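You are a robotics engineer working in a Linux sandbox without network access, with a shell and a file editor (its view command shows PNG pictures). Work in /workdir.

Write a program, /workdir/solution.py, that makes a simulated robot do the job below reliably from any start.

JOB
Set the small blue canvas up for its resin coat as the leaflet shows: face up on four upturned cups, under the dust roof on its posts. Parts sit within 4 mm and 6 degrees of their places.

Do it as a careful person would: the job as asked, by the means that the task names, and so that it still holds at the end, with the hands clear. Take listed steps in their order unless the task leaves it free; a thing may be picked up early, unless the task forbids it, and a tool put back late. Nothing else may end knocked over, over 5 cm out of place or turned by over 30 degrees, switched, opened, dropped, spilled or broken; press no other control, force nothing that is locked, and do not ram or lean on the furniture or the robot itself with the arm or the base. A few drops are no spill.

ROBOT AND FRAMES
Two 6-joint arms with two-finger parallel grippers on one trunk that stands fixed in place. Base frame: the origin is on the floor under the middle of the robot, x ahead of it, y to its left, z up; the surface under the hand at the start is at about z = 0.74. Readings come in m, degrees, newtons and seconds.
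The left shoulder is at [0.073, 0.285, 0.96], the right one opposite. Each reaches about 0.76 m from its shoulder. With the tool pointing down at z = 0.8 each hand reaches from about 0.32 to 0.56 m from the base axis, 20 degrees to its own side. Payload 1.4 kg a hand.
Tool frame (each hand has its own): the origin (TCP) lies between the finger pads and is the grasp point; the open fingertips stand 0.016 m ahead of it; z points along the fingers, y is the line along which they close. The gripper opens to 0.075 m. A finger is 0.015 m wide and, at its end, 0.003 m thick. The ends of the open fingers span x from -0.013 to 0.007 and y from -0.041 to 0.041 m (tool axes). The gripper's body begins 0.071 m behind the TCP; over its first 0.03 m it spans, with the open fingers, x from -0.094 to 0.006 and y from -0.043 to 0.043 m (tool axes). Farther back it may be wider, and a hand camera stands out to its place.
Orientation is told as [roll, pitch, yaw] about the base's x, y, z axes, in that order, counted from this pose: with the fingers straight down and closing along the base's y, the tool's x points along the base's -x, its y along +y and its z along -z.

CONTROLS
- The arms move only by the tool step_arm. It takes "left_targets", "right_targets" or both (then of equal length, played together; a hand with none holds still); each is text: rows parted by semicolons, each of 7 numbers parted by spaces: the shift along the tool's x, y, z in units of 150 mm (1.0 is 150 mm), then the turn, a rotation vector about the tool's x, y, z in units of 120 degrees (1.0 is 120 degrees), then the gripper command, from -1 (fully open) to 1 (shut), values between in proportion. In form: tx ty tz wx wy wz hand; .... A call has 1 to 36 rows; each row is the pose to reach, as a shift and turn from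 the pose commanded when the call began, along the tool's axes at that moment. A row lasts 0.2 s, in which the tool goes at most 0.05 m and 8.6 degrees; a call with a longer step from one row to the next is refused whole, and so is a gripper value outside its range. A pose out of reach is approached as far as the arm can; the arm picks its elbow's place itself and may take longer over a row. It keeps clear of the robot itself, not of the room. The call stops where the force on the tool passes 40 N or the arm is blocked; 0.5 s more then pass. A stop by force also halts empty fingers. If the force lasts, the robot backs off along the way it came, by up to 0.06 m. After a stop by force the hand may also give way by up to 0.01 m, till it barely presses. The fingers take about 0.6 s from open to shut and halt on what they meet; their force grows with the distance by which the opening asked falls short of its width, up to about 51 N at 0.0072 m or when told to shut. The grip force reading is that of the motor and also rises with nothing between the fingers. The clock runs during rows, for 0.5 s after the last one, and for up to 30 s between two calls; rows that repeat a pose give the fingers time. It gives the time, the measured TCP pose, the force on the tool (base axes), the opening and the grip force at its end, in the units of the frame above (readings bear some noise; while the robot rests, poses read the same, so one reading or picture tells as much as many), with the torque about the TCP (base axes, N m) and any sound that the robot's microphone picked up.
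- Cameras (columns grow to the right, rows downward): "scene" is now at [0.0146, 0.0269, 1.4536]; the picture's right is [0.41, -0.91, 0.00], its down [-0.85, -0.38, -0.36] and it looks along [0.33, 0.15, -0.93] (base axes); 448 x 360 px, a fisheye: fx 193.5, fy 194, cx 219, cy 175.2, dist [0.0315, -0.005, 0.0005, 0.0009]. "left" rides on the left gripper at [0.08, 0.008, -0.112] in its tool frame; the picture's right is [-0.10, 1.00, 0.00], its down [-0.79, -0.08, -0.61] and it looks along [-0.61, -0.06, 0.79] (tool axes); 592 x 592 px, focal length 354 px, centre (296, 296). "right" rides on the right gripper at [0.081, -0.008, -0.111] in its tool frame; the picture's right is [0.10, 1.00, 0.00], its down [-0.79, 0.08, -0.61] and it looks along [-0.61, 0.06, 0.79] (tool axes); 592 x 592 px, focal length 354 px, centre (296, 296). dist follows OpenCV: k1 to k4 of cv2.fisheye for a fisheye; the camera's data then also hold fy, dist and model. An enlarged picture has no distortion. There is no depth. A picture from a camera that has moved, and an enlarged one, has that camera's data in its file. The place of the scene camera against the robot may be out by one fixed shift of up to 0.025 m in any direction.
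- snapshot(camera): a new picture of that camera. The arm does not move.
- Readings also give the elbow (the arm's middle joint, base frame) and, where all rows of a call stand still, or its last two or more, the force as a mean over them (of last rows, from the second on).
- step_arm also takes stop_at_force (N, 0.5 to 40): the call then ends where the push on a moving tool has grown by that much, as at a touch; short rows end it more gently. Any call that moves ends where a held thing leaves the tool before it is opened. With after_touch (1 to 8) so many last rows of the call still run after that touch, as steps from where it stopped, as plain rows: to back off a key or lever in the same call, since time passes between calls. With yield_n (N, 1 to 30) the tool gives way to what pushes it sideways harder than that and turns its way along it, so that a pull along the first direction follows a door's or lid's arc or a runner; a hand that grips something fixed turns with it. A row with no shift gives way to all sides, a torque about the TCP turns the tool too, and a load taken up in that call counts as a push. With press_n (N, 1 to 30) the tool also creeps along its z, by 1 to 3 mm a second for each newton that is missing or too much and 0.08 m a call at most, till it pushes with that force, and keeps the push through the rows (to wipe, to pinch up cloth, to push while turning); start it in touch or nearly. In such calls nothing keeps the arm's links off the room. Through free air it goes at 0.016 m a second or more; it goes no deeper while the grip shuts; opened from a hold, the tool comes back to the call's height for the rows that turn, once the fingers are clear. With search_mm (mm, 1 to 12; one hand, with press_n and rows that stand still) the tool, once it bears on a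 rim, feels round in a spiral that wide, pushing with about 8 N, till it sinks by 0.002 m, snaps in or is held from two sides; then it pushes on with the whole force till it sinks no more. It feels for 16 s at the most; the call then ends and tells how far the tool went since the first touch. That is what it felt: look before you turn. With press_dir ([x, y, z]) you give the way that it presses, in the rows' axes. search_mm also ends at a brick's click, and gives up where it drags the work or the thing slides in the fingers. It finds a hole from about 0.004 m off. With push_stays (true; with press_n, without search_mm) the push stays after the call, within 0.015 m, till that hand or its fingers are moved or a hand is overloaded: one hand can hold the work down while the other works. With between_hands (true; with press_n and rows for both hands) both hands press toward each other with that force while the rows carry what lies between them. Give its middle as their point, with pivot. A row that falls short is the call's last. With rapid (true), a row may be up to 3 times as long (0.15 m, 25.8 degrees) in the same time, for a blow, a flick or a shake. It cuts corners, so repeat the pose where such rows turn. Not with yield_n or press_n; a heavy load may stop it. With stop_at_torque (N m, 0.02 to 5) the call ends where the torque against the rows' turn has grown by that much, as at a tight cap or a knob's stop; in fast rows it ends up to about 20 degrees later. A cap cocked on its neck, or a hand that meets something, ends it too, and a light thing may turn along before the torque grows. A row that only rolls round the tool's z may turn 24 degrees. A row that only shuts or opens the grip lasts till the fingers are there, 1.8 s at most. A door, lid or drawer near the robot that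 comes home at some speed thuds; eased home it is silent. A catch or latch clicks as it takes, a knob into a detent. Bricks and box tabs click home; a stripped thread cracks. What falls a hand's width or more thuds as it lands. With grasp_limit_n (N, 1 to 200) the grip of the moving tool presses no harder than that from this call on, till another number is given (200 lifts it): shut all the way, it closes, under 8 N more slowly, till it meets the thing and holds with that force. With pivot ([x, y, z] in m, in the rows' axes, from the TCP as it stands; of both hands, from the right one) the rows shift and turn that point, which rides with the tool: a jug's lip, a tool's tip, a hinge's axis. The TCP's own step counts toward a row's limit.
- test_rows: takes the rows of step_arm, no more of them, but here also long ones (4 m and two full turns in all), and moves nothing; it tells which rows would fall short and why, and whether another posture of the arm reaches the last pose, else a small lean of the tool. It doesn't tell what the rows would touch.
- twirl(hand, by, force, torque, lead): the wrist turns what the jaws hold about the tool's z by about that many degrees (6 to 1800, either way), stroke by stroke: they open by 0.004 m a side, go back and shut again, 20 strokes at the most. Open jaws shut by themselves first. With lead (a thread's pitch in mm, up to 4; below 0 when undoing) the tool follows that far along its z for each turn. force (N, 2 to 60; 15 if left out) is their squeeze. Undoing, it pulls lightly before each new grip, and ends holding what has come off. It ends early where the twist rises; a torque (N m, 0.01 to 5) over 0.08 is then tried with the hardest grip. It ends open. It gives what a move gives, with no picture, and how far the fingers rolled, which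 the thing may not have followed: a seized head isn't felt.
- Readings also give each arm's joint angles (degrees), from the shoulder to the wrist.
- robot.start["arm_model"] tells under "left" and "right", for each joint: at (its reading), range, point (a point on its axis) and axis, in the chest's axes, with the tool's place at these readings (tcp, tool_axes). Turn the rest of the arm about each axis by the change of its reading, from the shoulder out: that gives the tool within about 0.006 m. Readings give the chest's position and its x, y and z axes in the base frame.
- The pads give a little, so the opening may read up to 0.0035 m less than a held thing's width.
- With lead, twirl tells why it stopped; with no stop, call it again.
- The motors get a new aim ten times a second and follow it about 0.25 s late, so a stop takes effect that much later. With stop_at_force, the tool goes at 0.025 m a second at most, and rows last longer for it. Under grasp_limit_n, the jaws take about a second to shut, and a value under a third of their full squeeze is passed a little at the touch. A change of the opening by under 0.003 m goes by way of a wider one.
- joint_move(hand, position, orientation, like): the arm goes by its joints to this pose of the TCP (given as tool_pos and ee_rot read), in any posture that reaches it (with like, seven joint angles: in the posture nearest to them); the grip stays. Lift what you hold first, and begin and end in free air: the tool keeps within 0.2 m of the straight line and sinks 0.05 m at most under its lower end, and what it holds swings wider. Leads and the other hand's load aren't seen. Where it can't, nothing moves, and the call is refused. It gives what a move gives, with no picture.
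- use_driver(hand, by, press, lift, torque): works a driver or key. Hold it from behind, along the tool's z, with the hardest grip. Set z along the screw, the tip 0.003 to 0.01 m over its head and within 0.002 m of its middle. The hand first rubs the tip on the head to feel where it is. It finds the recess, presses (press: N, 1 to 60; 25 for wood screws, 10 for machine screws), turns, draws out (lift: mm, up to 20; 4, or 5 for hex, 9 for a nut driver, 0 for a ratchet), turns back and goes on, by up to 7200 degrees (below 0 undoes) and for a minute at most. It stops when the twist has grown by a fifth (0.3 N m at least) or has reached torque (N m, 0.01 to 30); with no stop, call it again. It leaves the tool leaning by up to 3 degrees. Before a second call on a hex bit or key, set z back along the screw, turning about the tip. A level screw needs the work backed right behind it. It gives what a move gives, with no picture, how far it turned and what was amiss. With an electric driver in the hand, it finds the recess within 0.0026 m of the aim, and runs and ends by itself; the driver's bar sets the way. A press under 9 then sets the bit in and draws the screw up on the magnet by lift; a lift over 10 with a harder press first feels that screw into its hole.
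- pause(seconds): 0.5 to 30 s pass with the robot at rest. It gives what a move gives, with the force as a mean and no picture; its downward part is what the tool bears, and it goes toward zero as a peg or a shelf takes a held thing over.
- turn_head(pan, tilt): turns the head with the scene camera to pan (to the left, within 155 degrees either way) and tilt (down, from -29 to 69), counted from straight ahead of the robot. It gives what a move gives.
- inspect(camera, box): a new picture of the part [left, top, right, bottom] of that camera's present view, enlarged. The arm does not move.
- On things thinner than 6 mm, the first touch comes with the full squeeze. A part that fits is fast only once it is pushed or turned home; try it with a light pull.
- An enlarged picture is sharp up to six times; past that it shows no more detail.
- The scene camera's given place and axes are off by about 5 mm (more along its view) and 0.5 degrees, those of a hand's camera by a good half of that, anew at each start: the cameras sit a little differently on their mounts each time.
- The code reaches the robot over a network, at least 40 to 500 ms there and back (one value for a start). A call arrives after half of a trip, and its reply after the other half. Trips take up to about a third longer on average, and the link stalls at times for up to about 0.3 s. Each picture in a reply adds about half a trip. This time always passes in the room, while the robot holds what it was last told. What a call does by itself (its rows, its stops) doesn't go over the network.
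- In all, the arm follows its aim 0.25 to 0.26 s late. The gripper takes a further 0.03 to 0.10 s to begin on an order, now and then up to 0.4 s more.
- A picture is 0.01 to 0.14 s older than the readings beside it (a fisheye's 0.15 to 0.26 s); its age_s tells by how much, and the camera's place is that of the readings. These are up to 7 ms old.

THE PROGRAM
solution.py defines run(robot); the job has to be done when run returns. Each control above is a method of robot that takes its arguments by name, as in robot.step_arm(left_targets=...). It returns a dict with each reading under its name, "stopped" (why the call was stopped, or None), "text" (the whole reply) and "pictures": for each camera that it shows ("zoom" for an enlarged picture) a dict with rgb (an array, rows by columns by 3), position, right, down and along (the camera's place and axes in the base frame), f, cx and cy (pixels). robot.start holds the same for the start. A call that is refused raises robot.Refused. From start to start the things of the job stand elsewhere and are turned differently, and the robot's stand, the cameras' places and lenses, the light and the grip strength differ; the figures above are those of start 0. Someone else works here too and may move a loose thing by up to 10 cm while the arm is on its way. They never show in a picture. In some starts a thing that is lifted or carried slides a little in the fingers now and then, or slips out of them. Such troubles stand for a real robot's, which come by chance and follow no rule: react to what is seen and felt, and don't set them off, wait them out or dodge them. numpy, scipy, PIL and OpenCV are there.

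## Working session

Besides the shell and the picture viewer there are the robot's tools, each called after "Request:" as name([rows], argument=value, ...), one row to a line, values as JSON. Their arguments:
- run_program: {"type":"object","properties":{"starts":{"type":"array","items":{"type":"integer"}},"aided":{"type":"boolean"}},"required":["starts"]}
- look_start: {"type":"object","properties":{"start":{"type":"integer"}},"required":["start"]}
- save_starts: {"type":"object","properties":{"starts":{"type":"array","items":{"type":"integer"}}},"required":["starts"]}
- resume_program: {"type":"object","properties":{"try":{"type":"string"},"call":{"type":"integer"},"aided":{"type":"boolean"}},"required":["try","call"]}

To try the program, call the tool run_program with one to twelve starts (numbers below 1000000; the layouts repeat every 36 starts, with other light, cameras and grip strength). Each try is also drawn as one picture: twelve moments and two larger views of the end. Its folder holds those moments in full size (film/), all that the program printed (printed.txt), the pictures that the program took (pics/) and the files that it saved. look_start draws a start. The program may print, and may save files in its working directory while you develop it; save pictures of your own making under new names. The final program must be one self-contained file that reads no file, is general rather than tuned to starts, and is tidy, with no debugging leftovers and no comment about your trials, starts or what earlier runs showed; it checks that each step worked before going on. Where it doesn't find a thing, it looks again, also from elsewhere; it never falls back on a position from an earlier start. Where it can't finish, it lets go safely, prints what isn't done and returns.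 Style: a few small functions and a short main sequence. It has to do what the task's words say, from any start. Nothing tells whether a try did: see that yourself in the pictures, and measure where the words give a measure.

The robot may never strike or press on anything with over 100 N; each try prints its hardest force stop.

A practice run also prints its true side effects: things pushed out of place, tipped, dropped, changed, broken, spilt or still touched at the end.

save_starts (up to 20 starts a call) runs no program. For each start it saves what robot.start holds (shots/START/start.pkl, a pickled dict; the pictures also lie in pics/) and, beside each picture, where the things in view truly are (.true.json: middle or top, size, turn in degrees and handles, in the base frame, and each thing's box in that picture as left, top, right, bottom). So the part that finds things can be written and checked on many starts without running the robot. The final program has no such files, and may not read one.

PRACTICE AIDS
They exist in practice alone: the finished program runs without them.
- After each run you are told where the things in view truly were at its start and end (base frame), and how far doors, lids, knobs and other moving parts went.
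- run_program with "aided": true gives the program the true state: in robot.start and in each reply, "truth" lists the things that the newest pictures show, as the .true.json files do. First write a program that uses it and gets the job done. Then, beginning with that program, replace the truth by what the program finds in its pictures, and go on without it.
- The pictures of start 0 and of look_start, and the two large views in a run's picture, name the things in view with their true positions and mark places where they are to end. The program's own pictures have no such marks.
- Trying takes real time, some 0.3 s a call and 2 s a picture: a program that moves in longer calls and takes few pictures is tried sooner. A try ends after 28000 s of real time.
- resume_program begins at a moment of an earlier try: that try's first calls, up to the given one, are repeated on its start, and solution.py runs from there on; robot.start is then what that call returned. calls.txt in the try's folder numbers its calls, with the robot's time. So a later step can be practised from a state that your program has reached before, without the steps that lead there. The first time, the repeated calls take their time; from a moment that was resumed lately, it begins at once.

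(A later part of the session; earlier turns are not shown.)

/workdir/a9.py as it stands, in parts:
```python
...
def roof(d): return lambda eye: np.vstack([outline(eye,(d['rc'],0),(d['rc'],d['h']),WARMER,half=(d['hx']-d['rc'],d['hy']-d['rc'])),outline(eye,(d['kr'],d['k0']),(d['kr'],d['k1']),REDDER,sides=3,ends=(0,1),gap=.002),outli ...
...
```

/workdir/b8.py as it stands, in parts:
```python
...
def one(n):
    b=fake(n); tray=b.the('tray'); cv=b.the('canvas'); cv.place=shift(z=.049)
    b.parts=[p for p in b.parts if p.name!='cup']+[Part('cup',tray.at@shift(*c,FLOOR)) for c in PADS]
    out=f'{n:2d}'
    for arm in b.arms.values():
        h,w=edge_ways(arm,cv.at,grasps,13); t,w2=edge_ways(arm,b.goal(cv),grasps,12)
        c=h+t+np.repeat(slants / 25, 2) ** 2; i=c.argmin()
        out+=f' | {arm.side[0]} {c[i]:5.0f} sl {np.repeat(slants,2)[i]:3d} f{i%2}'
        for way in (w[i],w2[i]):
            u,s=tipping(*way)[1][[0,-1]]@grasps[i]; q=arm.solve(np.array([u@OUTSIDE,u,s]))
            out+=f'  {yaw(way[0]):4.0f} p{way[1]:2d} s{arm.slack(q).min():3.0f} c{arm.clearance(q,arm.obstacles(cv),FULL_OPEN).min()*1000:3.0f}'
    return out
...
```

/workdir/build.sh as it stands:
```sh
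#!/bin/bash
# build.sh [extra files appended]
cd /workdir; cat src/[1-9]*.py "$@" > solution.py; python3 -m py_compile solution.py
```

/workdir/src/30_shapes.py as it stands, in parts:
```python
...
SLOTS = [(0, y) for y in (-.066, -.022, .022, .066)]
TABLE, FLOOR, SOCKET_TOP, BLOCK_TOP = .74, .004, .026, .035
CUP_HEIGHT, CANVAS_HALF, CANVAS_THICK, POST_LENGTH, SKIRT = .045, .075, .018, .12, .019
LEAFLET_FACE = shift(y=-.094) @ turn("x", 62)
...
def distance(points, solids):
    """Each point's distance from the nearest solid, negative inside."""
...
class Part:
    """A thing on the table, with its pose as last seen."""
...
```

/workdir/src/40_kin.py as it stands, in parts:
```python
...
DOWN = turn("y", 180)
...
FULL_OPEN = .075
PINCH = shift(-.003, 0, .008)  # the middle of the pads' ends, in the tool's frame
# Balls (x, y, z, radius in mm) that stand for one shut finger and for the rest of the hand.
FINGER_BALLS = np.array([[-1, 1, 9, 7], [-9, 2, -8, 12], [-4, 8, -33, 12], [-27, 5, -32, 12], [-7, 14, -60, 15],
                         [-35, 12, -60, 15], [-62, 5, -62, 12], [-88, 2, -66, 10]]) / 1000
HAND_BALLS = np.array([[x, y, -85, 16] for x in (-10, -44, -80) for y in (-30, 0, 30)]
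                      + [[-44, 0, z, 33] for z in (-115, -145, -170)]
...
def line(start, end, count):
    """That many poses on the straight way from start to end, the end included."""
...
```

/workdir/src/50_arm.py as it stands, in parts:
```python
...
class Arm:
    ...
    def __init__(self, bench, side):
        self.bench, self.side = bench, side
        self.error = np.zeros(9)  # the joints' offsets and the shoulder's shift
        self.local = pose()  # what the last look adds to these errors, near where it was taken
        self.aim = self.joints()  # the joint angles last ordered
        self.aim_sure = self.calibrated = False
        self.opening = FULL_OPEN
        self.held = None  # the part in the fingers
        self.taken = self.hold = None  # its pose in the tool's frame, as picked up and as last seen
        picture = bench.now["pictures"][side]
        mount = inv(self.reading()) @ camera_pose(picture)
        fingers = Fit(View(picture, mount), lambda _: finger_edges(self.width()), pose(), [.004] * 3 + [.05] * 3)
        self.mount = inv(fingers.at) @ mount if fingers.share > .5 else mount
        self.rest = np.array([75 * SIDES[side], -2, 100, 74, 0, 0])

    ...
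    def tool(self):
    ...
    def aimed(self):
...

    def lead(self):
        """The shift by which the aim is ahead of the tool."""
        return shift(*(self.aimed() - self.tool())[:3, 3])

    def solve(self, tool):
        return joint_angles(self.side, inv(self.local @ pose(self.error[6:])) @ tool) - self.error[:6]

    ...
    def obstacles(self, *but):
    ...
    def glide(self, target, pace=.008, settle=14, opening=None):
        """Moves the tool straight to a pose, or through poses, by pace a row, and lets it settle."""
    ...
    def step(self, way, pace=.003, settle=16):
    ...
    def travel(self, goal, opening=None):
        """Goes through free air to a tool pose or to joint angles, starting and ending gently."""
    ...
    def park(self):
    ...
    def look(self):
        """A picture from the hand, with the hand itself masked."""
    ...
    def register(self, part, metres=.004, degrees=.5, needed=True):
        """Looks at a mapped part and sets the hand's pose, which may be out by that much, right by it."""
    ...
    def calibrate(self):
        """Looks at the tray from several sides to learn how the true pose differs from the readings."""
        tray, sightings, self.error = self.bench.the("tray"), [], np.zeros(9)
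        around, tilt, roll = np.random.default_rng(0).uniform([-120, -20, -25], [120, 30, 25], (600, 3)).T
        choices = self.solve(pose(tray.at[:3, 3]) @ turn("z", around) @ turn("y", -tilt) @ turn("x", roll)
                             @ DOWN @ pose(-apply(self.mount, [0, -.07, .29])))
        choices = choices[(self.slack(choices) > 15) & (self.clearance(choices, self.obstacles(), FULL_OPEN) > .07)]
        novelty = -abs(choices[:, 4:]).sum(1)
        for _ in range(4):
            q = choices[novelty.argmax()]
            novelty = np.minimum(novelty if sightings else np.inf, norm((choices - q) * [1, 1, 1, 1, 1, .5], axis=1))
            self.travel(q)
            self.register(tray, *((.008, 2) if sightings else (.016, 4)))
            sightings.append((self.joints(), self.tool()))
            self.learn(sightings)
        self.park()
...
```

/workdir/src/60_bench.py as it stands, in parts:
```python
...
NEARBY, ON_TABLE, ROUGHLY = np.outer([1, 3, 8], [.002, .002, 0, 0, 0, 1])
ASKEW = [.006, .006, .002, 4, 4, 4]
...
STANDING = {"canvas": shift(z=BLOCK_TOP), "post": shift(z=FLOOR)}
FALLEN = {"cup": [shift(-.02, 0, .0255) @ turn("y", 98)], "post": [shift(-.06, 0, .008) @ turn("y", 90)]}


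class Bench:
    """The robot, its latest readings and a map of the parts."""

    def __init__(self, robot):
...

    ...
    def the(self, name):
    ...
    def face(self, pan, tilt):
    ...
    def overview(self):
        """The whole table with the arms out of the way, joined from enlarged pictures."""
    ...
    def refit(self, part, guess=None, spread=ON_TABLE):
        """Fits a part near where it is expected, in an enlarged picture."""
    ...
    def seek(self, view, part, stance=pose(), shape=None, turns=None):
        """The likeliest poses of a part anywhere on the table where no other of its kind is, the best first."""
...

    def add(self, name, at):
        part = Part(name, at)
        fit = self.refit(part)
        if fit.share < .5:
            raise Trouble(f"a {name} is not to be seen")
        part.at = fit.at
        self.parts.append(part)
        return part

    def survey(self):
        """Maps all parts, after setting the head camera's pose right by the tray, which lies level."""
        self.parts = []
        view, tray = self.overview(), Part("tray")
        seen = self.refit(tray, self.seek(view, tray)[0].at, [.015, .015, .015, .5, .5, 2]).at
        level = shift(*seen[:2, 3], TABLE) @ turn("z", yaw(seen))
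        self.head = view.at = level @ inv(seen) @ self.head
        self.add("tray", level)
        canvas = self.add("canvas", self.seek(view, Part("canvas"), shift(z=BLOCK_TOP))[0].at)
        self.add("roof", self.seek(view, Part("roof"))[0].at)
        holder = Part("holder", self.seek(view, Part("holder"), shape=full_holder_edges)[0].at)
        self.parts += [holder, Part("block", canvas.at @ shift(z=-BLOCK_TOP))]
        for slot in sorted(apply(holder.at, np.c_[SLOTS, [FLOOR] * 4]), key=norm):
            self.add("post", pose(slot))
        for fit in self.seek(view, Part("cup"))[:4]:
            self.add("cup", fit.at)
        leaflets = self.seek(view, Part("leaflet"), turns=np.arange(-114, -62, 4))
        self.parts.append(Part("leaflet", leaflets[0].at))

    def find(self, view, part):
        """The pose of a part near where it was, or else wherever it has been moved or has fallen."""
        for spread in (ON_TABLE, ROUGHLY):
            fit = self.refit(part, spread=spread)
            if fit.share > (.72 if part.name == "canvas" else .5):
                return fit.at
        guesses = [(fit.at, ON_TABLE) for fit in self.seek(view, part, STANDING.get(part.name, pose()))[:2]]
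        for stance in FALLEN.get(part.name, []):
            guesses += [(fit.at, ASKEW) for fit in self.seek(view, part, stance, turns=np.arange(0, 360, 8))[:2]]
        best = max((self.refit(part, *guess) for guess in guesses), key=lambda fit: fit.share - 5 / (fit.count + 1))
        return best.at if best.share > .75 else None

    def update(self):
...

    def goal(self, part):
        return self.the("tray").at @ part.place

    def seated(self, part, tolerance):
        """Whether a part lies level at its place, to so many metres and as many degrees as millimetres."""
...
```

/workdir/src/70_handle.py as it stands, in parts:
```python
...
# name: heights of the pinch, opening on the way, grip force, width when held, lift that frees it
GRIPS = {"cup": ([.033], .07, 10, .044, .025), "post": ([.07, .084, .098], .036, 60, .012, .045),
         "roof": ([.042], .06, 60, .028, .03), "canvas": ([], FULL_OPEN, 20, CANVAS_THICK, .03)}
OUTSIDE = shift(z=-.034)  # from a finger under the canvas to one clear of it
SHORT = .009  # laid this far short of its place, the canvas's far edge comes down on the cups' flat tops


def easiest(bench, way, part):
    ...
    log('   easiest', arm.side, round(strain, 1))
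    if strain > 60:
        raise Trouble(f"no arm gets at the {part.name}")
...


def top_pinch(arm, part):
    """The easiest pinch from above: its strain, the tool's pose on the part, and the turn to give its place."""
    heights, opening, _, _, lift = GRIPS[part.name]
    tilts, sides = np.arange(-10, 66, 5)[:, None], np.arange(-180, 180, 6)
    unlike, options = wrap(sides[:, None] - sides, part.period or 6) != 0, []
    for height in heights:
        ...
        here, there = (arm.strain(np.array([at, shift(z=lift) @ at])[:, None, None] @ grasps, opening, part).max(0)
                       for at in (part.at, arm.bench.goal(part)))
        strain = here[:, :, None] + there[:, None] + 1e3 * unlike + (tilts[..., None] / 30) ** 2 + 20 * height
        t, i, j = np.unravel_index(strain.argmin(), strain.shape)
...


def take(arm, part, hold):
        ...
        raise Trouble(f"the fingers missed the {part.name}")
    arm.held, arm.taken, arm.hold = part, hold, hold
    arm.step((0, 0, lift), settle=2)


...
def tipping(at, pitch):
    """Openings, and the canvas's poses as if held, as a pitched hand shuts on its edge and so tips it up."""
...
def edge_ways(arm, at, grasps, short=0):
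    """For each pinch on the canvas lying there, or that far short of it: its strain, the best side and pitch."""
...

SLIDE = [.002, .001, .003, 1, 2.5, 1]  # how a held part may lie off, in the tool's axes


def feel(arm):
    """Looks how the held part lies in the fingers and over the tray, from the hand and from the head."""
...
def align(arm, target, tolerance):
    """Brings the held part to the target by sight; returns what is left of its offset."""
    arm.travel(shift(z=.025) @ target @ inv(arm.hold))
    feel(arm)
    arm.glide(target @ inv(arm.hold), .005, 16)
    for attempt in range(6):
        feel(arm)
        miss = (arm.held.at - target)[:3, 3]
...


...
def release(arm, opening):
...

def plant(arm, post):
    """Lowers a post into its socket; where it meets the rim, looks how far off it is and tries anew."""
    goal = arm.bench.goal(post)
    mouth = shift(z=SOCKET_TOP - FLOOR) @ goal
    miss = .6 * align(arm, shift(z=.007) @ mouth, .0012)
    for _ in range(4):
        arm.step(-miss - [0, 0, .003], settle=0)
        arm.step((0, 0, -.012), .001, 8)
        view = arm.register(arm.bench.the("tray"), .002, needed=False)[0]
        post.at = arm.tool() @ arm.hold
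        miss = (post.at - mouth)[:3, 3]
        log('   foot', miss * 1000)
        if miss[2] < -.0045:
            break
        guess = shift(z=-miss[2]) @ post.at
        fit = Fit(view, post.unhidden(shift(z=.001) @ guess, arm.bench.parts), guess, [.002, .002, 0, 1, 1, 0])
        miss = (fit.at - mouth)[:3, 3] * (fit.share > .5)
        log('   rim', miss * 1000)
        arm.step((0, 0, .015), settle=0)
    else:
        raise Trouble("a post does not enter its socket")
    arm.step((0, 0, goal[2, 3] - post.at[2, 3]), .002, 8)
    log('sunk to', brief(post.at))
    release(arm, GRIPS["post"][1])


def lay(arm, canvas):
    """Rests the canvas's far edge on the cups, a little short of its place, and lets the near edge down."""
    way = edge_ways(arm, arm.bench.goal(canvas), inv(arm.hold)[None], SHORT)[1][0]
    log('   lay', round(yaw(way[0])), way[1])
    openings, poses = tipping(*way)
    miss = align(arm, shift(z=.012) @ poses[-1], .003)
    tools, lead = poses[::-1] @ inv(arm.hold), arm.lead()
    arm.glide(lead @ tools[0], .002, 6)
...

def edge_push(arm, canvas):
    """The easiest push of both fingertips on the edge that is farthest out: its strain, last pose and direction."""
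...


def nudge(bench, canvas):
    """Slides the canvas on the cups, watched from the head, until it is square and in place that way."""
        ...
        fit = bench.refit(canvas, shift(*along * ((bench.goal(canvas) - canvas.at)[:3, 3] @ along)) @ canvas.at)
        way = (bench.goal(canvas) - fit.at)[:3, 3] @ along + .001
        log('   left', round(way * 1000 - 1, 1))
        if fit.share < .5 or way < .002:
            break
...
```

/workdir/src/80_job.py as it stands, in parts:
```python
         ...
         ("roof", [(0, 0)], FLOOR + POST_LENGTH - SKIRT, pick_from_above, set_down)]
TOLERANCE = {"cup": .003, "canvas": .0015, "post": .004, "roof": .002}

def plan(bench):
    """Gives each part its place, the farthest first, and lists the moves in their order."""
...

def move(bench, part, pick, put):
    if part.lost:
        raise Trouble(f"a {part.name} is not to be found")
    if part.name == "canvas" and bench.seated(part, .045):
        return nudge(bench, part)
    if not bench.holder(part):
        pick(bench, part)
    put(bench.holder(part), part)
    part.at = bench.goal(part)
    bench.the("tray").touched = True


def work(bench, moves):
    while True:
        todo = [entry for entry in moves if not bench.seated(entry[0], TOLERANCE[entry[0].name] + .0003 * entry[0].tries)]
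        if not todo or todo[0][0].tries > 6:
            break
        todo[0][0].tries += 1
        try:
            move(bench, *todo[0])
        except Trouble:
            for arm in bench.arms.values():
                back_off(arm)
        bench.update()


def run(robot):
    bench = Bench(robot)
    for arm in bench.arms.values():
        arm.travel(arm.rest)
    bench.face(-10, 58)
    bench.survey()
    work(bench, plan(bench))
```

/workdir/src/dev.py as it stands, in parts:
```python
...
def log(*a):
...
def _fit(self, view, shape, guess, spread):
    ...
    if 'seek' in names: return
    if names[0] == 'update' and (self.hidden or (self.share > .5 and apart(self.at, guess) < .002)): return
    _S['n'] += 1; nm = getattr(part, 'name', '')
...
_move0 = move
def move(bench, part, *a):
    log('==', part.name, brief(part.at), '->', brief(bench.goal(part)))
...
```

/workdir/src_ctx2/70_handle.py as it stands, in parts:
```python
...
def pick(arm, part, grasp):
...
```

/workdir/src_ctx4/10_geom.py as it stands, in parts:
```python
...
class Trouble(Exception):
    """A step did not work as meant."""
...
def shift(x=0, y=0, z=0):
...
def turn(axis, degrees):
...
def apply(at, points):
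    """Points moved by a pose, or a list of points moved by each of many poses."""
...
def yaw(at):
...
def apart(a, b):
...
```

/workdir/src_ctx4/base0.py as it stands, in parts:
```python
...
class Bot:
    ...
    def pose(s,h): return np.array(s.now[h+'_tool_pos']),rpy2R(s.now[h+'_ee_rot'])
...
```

View /workdir/pics/m.png

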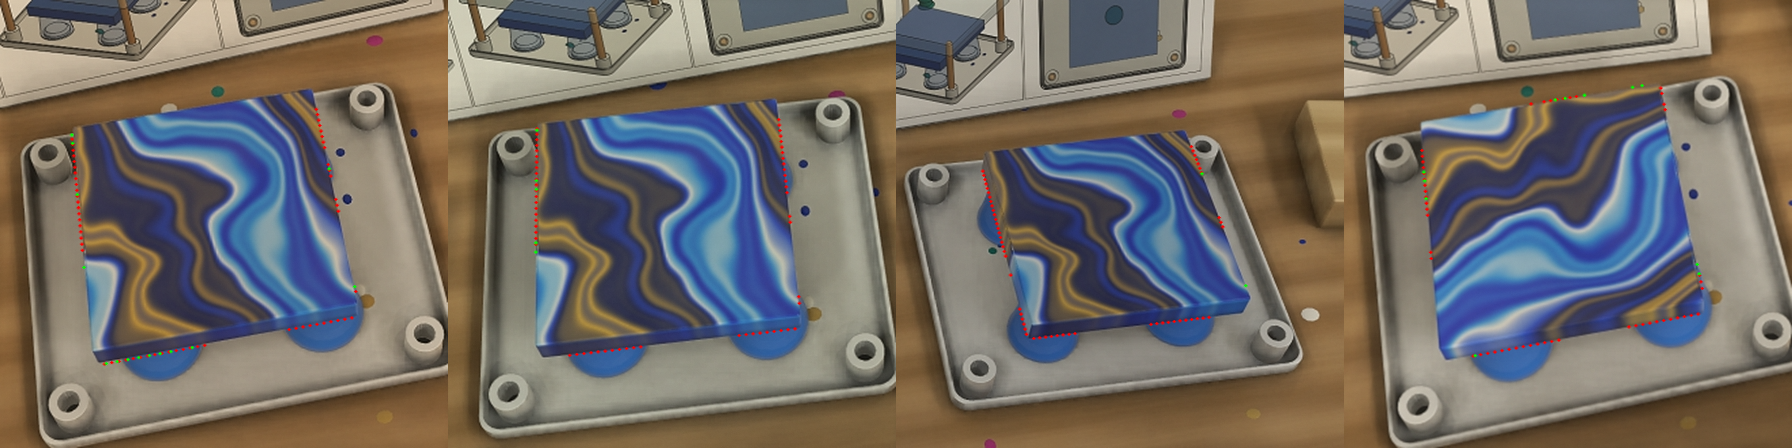

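```bash
cd /workdir && python3 - <<'E'
def sub(f,a,b,n=1):
    s=open(f).read(); assert s.count(a)>=1,(f,a); open(f,'w').write(s.replace(a,b))
def between(f,a,b,new):
    s=open(f).read(); i=s.index(a); j=s.index(b,i) if b else len(s); open(f,'w').write(s[:i]+new+s[j:])
open('ed.py','w').write('''def sub(f,a,b):
    f='/workdir/src/'+f; s=open(f).read(); assert s.count(a)>=1,(f,a); open(f,'w').write(s.replace(a,b))
def between(f,a,b,new):
    f='/workdir/src/'+f; s=open(f).read(); i=s.index(a); j=s.index(b,i) if b else len(s); open(f,'w').write(s[:i]+new+s[j:])
V,S,K,A,B,H,J='20_vision.py 30_shapes.py 40_kin.py 50_arm.py 60_bench.py 70_handle.py 80_job.py'.split()
''')
E
python3 - <<'E'
import sys; sys.path.insert(0,'/workdir')
from ed import *
between(K,'# Balls (x','HAND_BALLS','''# Balls (x, y, z, radius in mm) that stand for one shut finger, a wedge, and for the rest of the hand.
FINGER_BALLS = np.array([[x, thick - r, z, r] for z, back, thick, r, count in
                         [(10, -10, 4, 7, 2), (-3, -22, 6, 7, 2), (-18, -36, 10, 8, 3), (-35, -55, 17, 9, 3),
                          (-55, -97, 24, 8, 6), (-66, -97, 24, 7, 5)]
                         for x in np.linspace(9 - r, back + r, count)]) / 1000
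''')
sub(S,'.018, .12, .019','.018, .12, .02')
between(A,'    def lead(self)','    def solve','''    def lead(self):
        """The move by which the aim is ahead of the tool, as under a load."""
        return self.aimed() @ inv(self.tool())

''')
sub(A,'''        self.taken = self.hold = None''','''        self.source = None  # the tool's pose where that was picked up
        self.taken = self.hold = None''')

between(B,'    def add(self','    def goal(self','''    def add(self, name, at):
        part = Part(name, at)
        fit = self.refit(part)
        part.at, part.lost = fit.at, fit.share < .45
        self.parts.append(part)
        return part

    def survey(self):
        """Maps all parts, after setting the head camera's pose right by the tray, which lies level."""
        self.parts = []
        view, tray = self.overview(), Part("tray")
        seen = self.refit(tray, self.seek(view, tray)[0].at, [.015, .015, .015, .5, .5, 2]).at
        level = shift(*seen[:2, 3], TABLE) @ turn("z", yaw(seen))
        self.head = view.at = level @ inv(seen) @ self.head
        self.add("tray", level)
        canvas = self.add("canvas", self.seek(view, Part("canvas"), STANDING["canvas"])[0].at)
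        self.add("roof", self.seek(view, Part("roof"))[0].at)
        holder = Part("holder", self.seek(view, Part("holder"), shape=full_holder_edges)[0].at)
        self.parts += [holder, Part("block", canvas.at @ inv(STANDING["canvas"]))]
        for slot in sorted(apply(holder.at, np.c_[SLOTS, [FLOOR] * 4]), key=norm):
            self.add("post", pose(slot))
        for fit in self.seek(view, Part("cup"))[:4]:
            self.add("cup", fit.at)
        leaflets = self.seek(view, Part("leaflet"), turns=np.arange(-114, -62, 4))
        self.parts.append(Part("leaflet", leaflets[0].at))

    def guesses(self, view, part):
        """Where in a view a part may stand or have fallen, each with its spread."""
        found = [(fit.at, ON_TABLE) for fit in self.seek(view, part, STANDING.get(part.name, pose()))[:2]]
        for stance in FALLEN.get(part.name, []):
            found += [(fit.at, ASKEW) for fit in self.seek(view, part, stance, turns=np.arange(0, 360, 8))[:2]]
        return found

    def settle_on(self, part, fits, enough):
        """Takes the best of some fits as a part's pose, if it is good enough; what sits in the tray goes along."""
        best = max(fits, key=lambda fit: fit.share - 5 / (fit.count + 1), default=None)
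        part.touched = part.lost = best is None or best.share < enough
        if not part.lost:
            for rider in [other for other in self.parts if part.name == "tray" and self.seated(other, .03)]:
                rider.at = best.at @ inv(part.at) @ rider.at
            part.at = best.at
        return not part.lost

    def update(self):
        """Looks at every part again: where it was, round about, or else all over the table."""
        view = self.overview()
        for part in self.parts:
            if (part.place is None and part.name != "tray") or self.holder(part):
                continue
            enough = .78 if part.name == "canvas" and apart(part.at, self.goal(part)) > .1 else .5
            fit = self.fit(view, part, part.at, NEARBY)
            if not (part.touched or part.lost) and (
                    fit.hidden or (fit.share > enough and apart(fit.at, part.at) < .002)):
                continue
            if not self.settle_on(part, [self.refit(part, spread=spread) for spread in (ON_TABLE, ROUGHLY)], enough):
                self.settle_on(part, [self.refit(part, *guess) for guess in self.guesses(view, part)], .75)

    def scout(self, part):
        """Looks for a part that the head does not see, with the hands' cameras from above."""
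        for side, y in LOOKOUTS:
            arm = self.arms[side]
            if not arm.calibrated:
                arm.calibrate()
            arm.travel(shift(.45, y, .97) @ turn("y", 8) @ DOWN, FULL_OPEN)
            view = arm.look()
            arm.park()
            if self.settle_on(part, [self.fit(view, part, *guess) for guess in self.guesses(view, part)], .8):
                return
        raise Trouble(f"the {part.name} is not to be found")

''')
sub(B,'''

class Bench:''','''
LOOKOUTS = [("right", -.15), ("right", -.5), ("left", .25)]

class Bench:''')
sub(B,'''turn("y", 90)]}

LOOKOUTS = [("right", -.15), ("right", -.5), ("left", .25)]

class''','''turn("y", 90)]}
LOOKOUTS = [("right", -.15), ("right", -.5), ("left", .25)]


class''')

sub(H,'[.07, .084, .098]','[.075, .087, .099]')
sub(H,'CANVAS_THICK, .03)}','CANVAS_THICK, .045)}')
sub(H,'''        strain = here[:, :, None] + there[:, None] + 1e3''','''        sight = np.linspace(apply(goal, [0, 0, .02]), (goal @ grasps @ arm.mount)[..., :3, 3], 24)[2:12]
        there += 5 * np.clip(1.5 - distance(sight, arm.obstacles(part, tray)).min(0) / .006, 0, 1)
        strain = here[:, :, None] + there[:, None] + 1e3''')
sub(H,'for at in (part.at, arm.bench.goal(part)))','for at in (part.at, goal))')
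sub(H,'''    heights, opening, _, _, lift = GRIPS[part.name]
''','''    heights, opening, _, _, lift = GRIPS[part.name]
    tray, goal = arm.bench.the("tray"), arm.bench.goal(part)
''')
sub(H,'arm.held, arm.taken, arm.hold = part, hold, hold','arm.held, arm.source, arm.taken, arm.hold = part, arm.tool(), hold, hold')
between(H,'    arm.travel(shift(z=.025) @ target','    for attempt in range(6)','''    arm.travel(shift(z=.025) @ target @ inv(arm.hold))
    arm.step((0, 0, 0), settle=10)
    feel(arm)
    arm.glide(target @ inv(arm.held.at) @ arm.aimed(), .005, 16)
''')
between(H,'def plant(','def edge_push','''def plant(arm, post):
    """Lowers a post into its socket; where it meets the rim, lifts it and aims anew."""
    mouth = shift(z=SOCKET_TOP - FLOOR) @ arm.bench.goal(post)

    def lowered(depth, pace):
        arm.step((0, 0, mouth[2, 3] - depth - post.at[2, 3]), pace, 8)
        arm.register(arm.bench.the("tray"), .002, needed=False)
        post.at = arm.tool() @ arm.hold
        log('   foot', (post.at - mouth)[:3, 3] * 1000)
        return mouth[2, 3] - post.at[2, 3] > .45 * depth and apart(post.at, mouth) < .008

    outward = arm.tool()[:3, 1] @ turn("z", 90)[:3, :3]
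    miss = align(arm, shift(z=.007) @ mouth, .0012)
    arm.step(TRIAL_SHIFTS[post.tries % 3] * outward - .6 * miss, settle=0)
    if not (lowered(.008, .001) and lowered(SOCKET_TOP - FLOOR, .002)):
        raise Trouble("a post does not enter its socket")
    release(arm, GRIPS["post"][1])


def lay(arm, canvas):
    """Rests the canvas's far edge on the cups, a little short of its place, and lets the near edge down."""
    way = edge_ways(arm, arm.bench.goal(canvas), inv(arm.hold)[None], SHORT)[1][0]
    log('   lay', round(yaw(way[0])), way[1])
    openings, poses = tipping(*way)
    align(arm, shift(z=.012) @ poses[-1], .002)
    tools, lead = poses[::-1] @ inv(arm.hold), arm.lead()
    arm.glide(lead @ tools[0], .002, 6)
    arm.held = None
    arm.glide(line(lead, pose(), len(tools)) @ tools, settle=10, opening=openings[::-1])
    arm.glide(arm.aimed() @ OUTSIDE, .004, 4)


''')
E
```

```text
(no output)
```

```bash
cd /workdir && python3 - <<'E'
import sys; sys.path.insert(0,'/workdir')
from ed import *
between(H,'    outward = arm.tool()','    if not (lowered','''    miss = align(arm, shift(z=.007) @ mouth, .0012)
    probe = PROBES[(post.tries - 1) % len(PROBES)] * np.cross(arm.tool()[:3, 1], (0, 0, 1))
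    arm.step(probe - .6 * miss * [1, 1, 0], settle=0)
''')
sub(H,'''in the tool's axes

''','''in the tool's axes
PROBES = [0, .0015, -.0015, .003, -.003]  # on further tries, shifts along the line of sight, the least sure way

''')
sub(H,'''    for _ in range(4):
        arm.step((way - .0015) * along, .0015, 10)''','''    way -= .005
    for _ in range(6):
        arm.step(way * along, .0015, 10)''')
sub(H,'''@ along + .001
        log('   left', round(way * 1000 - 1, 1))
        if fit.share < .5 or way < .002:''','''@ along - .0005
        log('   left', round(way * 1000 + .5, 1))
        if fit.share < .5 or way < .0007:''')
sub(H,'    if strain > 60:','    if strain > TOO_HARD:')
sub(H,'''flat tops
''','''flat tops
TOO_HARD = 60  # a strain at which a hand would meet a joint's limit or another part
''')
between(J,'TOLERANCE =','\n\ndef plan','''TOLERANCE = {"cup": .0035, "canvas": .0025, "post": .004, "roof": .003}
TRIES = 8
''')
between(J,'def move(',None,'''def move(bench, part, pick, put):
    """One try at bringing a part to its place."""
    part.tries += 1
    for needed in (bench.the("tray"), part):
        if needed.lost:
            bench.scout(needed)
    part.touched = bench.the("tray").touched = True
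    if part.name == "canvas" and bench.seated(part, .045) and any(
            edge_push(arm, part)[0] < TOO_HARD / 2 for arm in bench.arms.values()):
        nudge(bench, part)
    elif not bench.seated(part, TOLERANCE[part.name]):
        if not bench.holder(part):
            pick(bench, part)
        put(bench.holder(part), part)
        part.at = bench.goal(part)


def undone(bench, moves):
    """The moves still to make, in their order, but first that of a part already in hand."""
    left = [entry for entry in moves if not bench.seated(entry[0], TOLERANCE[entry[0].name])]
    return sorted(left, key=lambda entry: not bench.holder(entry[0]))


def work(bench, moves):
    """Makes the moves, and looks after each one whether it and all before it still hold."""
    while (left := undone(bench, moves)) and left[0][0].tries < TRIES:
        if not attempt(move, bench, *left[0]):
            for arm in bench.arms.values():
                attempt(back_off, arm)
        attempt(bench.update)


def attempt(action, *arguments):
    try:
        action(*arguments)
    except Trouble as trouble:
        print("Trouble:", trouble)
        return False
    return True


def put_back(arm):
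    """Lowers what a hand still holds to where it was taken from, and lets go."""
    arm.travel(shift(z=.05) @ arm.source)
    arm.glide(arm.source, .003)
    release(arm, GRIPS[arm.held.name][1])


def look_around(bench):
    """Maps the table; where a part is not seen, again with the head turned otherwise."""
    for pan, tilt in [(-10, 58), (-25, 52), (-8, 55)]:
        bench.face(pan, tilt)
        if attempt(bench.survey) and not any(part.lost for part in bench.parts):
            break


def run(robot):
    bench = Bench(robot)
    look_around(bench)
    moves = plan(bench)
    work(bench, moves)
    for arm in bench.arms.values():
        if arm.held:
            attempt(put_back, arm)
        attempt(arm.park)
    left = [part.name for part, _, _ in undone(bench, moves)]
    print("Not in place: " + ", ".join(left) if left else "The canvas lies on its cups under the roof.")
''')
sub('dev.py',"if names[0] == 'update' and (self.hidden","if names[0] == 'update' and (self.hidden")
E
./build.sh src/dev.py; sed -i 's/,grasps,13)/,grasps)/; s/,grasps,12)/,grasps,SHORT)/; s/Pool(4)/Pool(2)/' b8.py; time python3 b8.py
```

```text
 0 | l     9 sl  15 f1   -90 p16 s 39 c  2   -89 p10 s 12 c  5 | r    18 sl -20 f0     0 p28 s  2 c  3    91 p10 s  7 c 11
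 1 | l   478 sl  20 f0   -96 p10 s-39 c  2   -89 p24 s  6 c  0 | r    13 sl  15 f0    -6 p12 s  7 c  3     1 p26 s  9 c 13
 2 | l     7 sl  -5 f1    -3 p 8 s 11 c  3   -93 p16 s  6 c 16 | r    12 sl -20 f0    -3 p20 s  4 c  2    87 p12 s  8 c  5
 3 | l    16 sl -30 f0     2 p 8 s 11 c  1     8 p14 s  8 c  5 | r    10 sl   0 f1     2 p22 s  6 c  4     8 p16 s 15 c  5
 4 | l    16 sl  10 f1   -94 p28 s 38 c  3   -93 p16 s  7 c 12 | r    22 sl -10 f1    -4 p26 s 19 c  4    87 p14 s  2 c  2
 5 | l    18 sl -20 f1    -2 p10 s 11 c  4    -6 p22 s  9 c  3 | r     9 sl -15 f1    -2 p20 s  6 c  4    -6 p16 s  6 c 10
 6 | l     8 sl  -5 f1     0 p 8 s 10 c  3    -0 p14 s  7 c  9 | r     8 sl -10 f1     0 p18 s  4 c  4    -0 p 6 s  8 c  8
 7 | l    12 sl  15 f0   -76 p16 s 13 c  4    -1 p24 s 15 c  6 | r    13 sl  -5 f1    14 p26 s  8 c  4    89 p10 s  6 c  6
 8 | l    49 sl  20 f0   -86 p16 s  3 c -3   -92 p20 s  2 c -2 | r    11 sl   0 f0     4 p22 s  7 c  4    88 p16 s  7 c  7
 9 | l     7 sl  -5 f1     2 p 8 s  6 c  3   -88 p16 s  6 c  9 | r    14 sl -20 f0     2 p24 s  7 c  2    92 p10 s  7 c 11
10 | l    11 sl  -5 f1    -2 p 8 s 12 c  3   -84 p14 s  6 c  8 | r     9 sl -15 f1    -2 p18 s 12 c  3     6 p14 s 11 c  7
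11 | l    13 sl   5 f1     0 p 8 s  2 c  3  -102 p16 s  6 c 17 | r     9 sl  -5 f1     0 p20 s  4 c  4   -12 p14 s  5 c 16
12 | l    13 sl  15 f1   -90 p24 s 39 c  3   -93 p 8 s 10 c  6 | r    21 sl -20 f1     0 p26 s  8 c  4    -3 p26 s 14 c  4
13 | l     7 sl  -5 f1     0 p 8 s  9 c  3   -90 p16 s  6 c  9 | r    12 sl -10 f0     0 p24 s  5 c  3    90 p 8 s  9 c 11
14 | l    13 sl  15 f0   -85 p24 s  8 c  4     1 p16 s  6 c 10 | r    10 sl -15 f1     5 p22 s  4 c  4     1 p12 s  7 c  9
15 | l     7 sl  -5 f1     2 p 8 s  8 c  3   -89 p16 s  6 c  9 | r     9 sl -15 f1     2 p18 s  8 c  4     1 p16 s  6 c 10
16 | l   760 sl  20 f0  -101 p10 s-52 c  2   -92 p24 s  6 c  0 | r    12 sl  15 f0   -11 p10 s  8 c  3    -2 p26 s  6 c 13
17 | l    12 sl   0 f1   -89 p24 s 29 c  4   -95 p16 s  6 c 13 | r    15 sl -15 f0     1 p26 s  6 c  3    85 p16 s  8 c 17
18 | l     7 sl  -5 f1     1 p 8 s  7 c  3   -89 p16 s  6 c  9 | r    13 sl -15 f0     1 p24 s  6 c  3    91 p10 s 10 c 12
19 | l   177 sl  15 f0   -90 p10 s-20 c -2     0 p16 s  6 c 10 | r     9 sl -15 f1     0 p20 s  4 c  4     0 p12 s 10 c  8
20 | l    11 sl   0 f1   -10 p 8 s 11 c  3   -98 p16 s  6 c 15 | r     9 sl -15 f1   -10 p18 s  7 c  4    -8 p16 s  5 c 10
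21 | l     9 sl -10 f1     9 p 8 s  5 c  3   -87 p18 s  8 c  4 | r    13 sl  -5 f0     9 p26 s  4 c  3    93 p12 s  7 c 12
22 | l    12 sl  10 f0   -85 p20 s 12 c  2     2 p14 s  6 c 14 | r    14 sl   0 f0     5 p24 s  6 c  4     2 p22 s  7 c  9
23 | l    10 sl   0 f1     0 p 8 s  7 c  3   -95 p16 s  6 c 13 | r     8 sl -15 f1     0 p16 s  4 c  4    -5 p16 s  6 c 10
real	0m24.070s
user	0m47.471s
sys	0m0.077s
```

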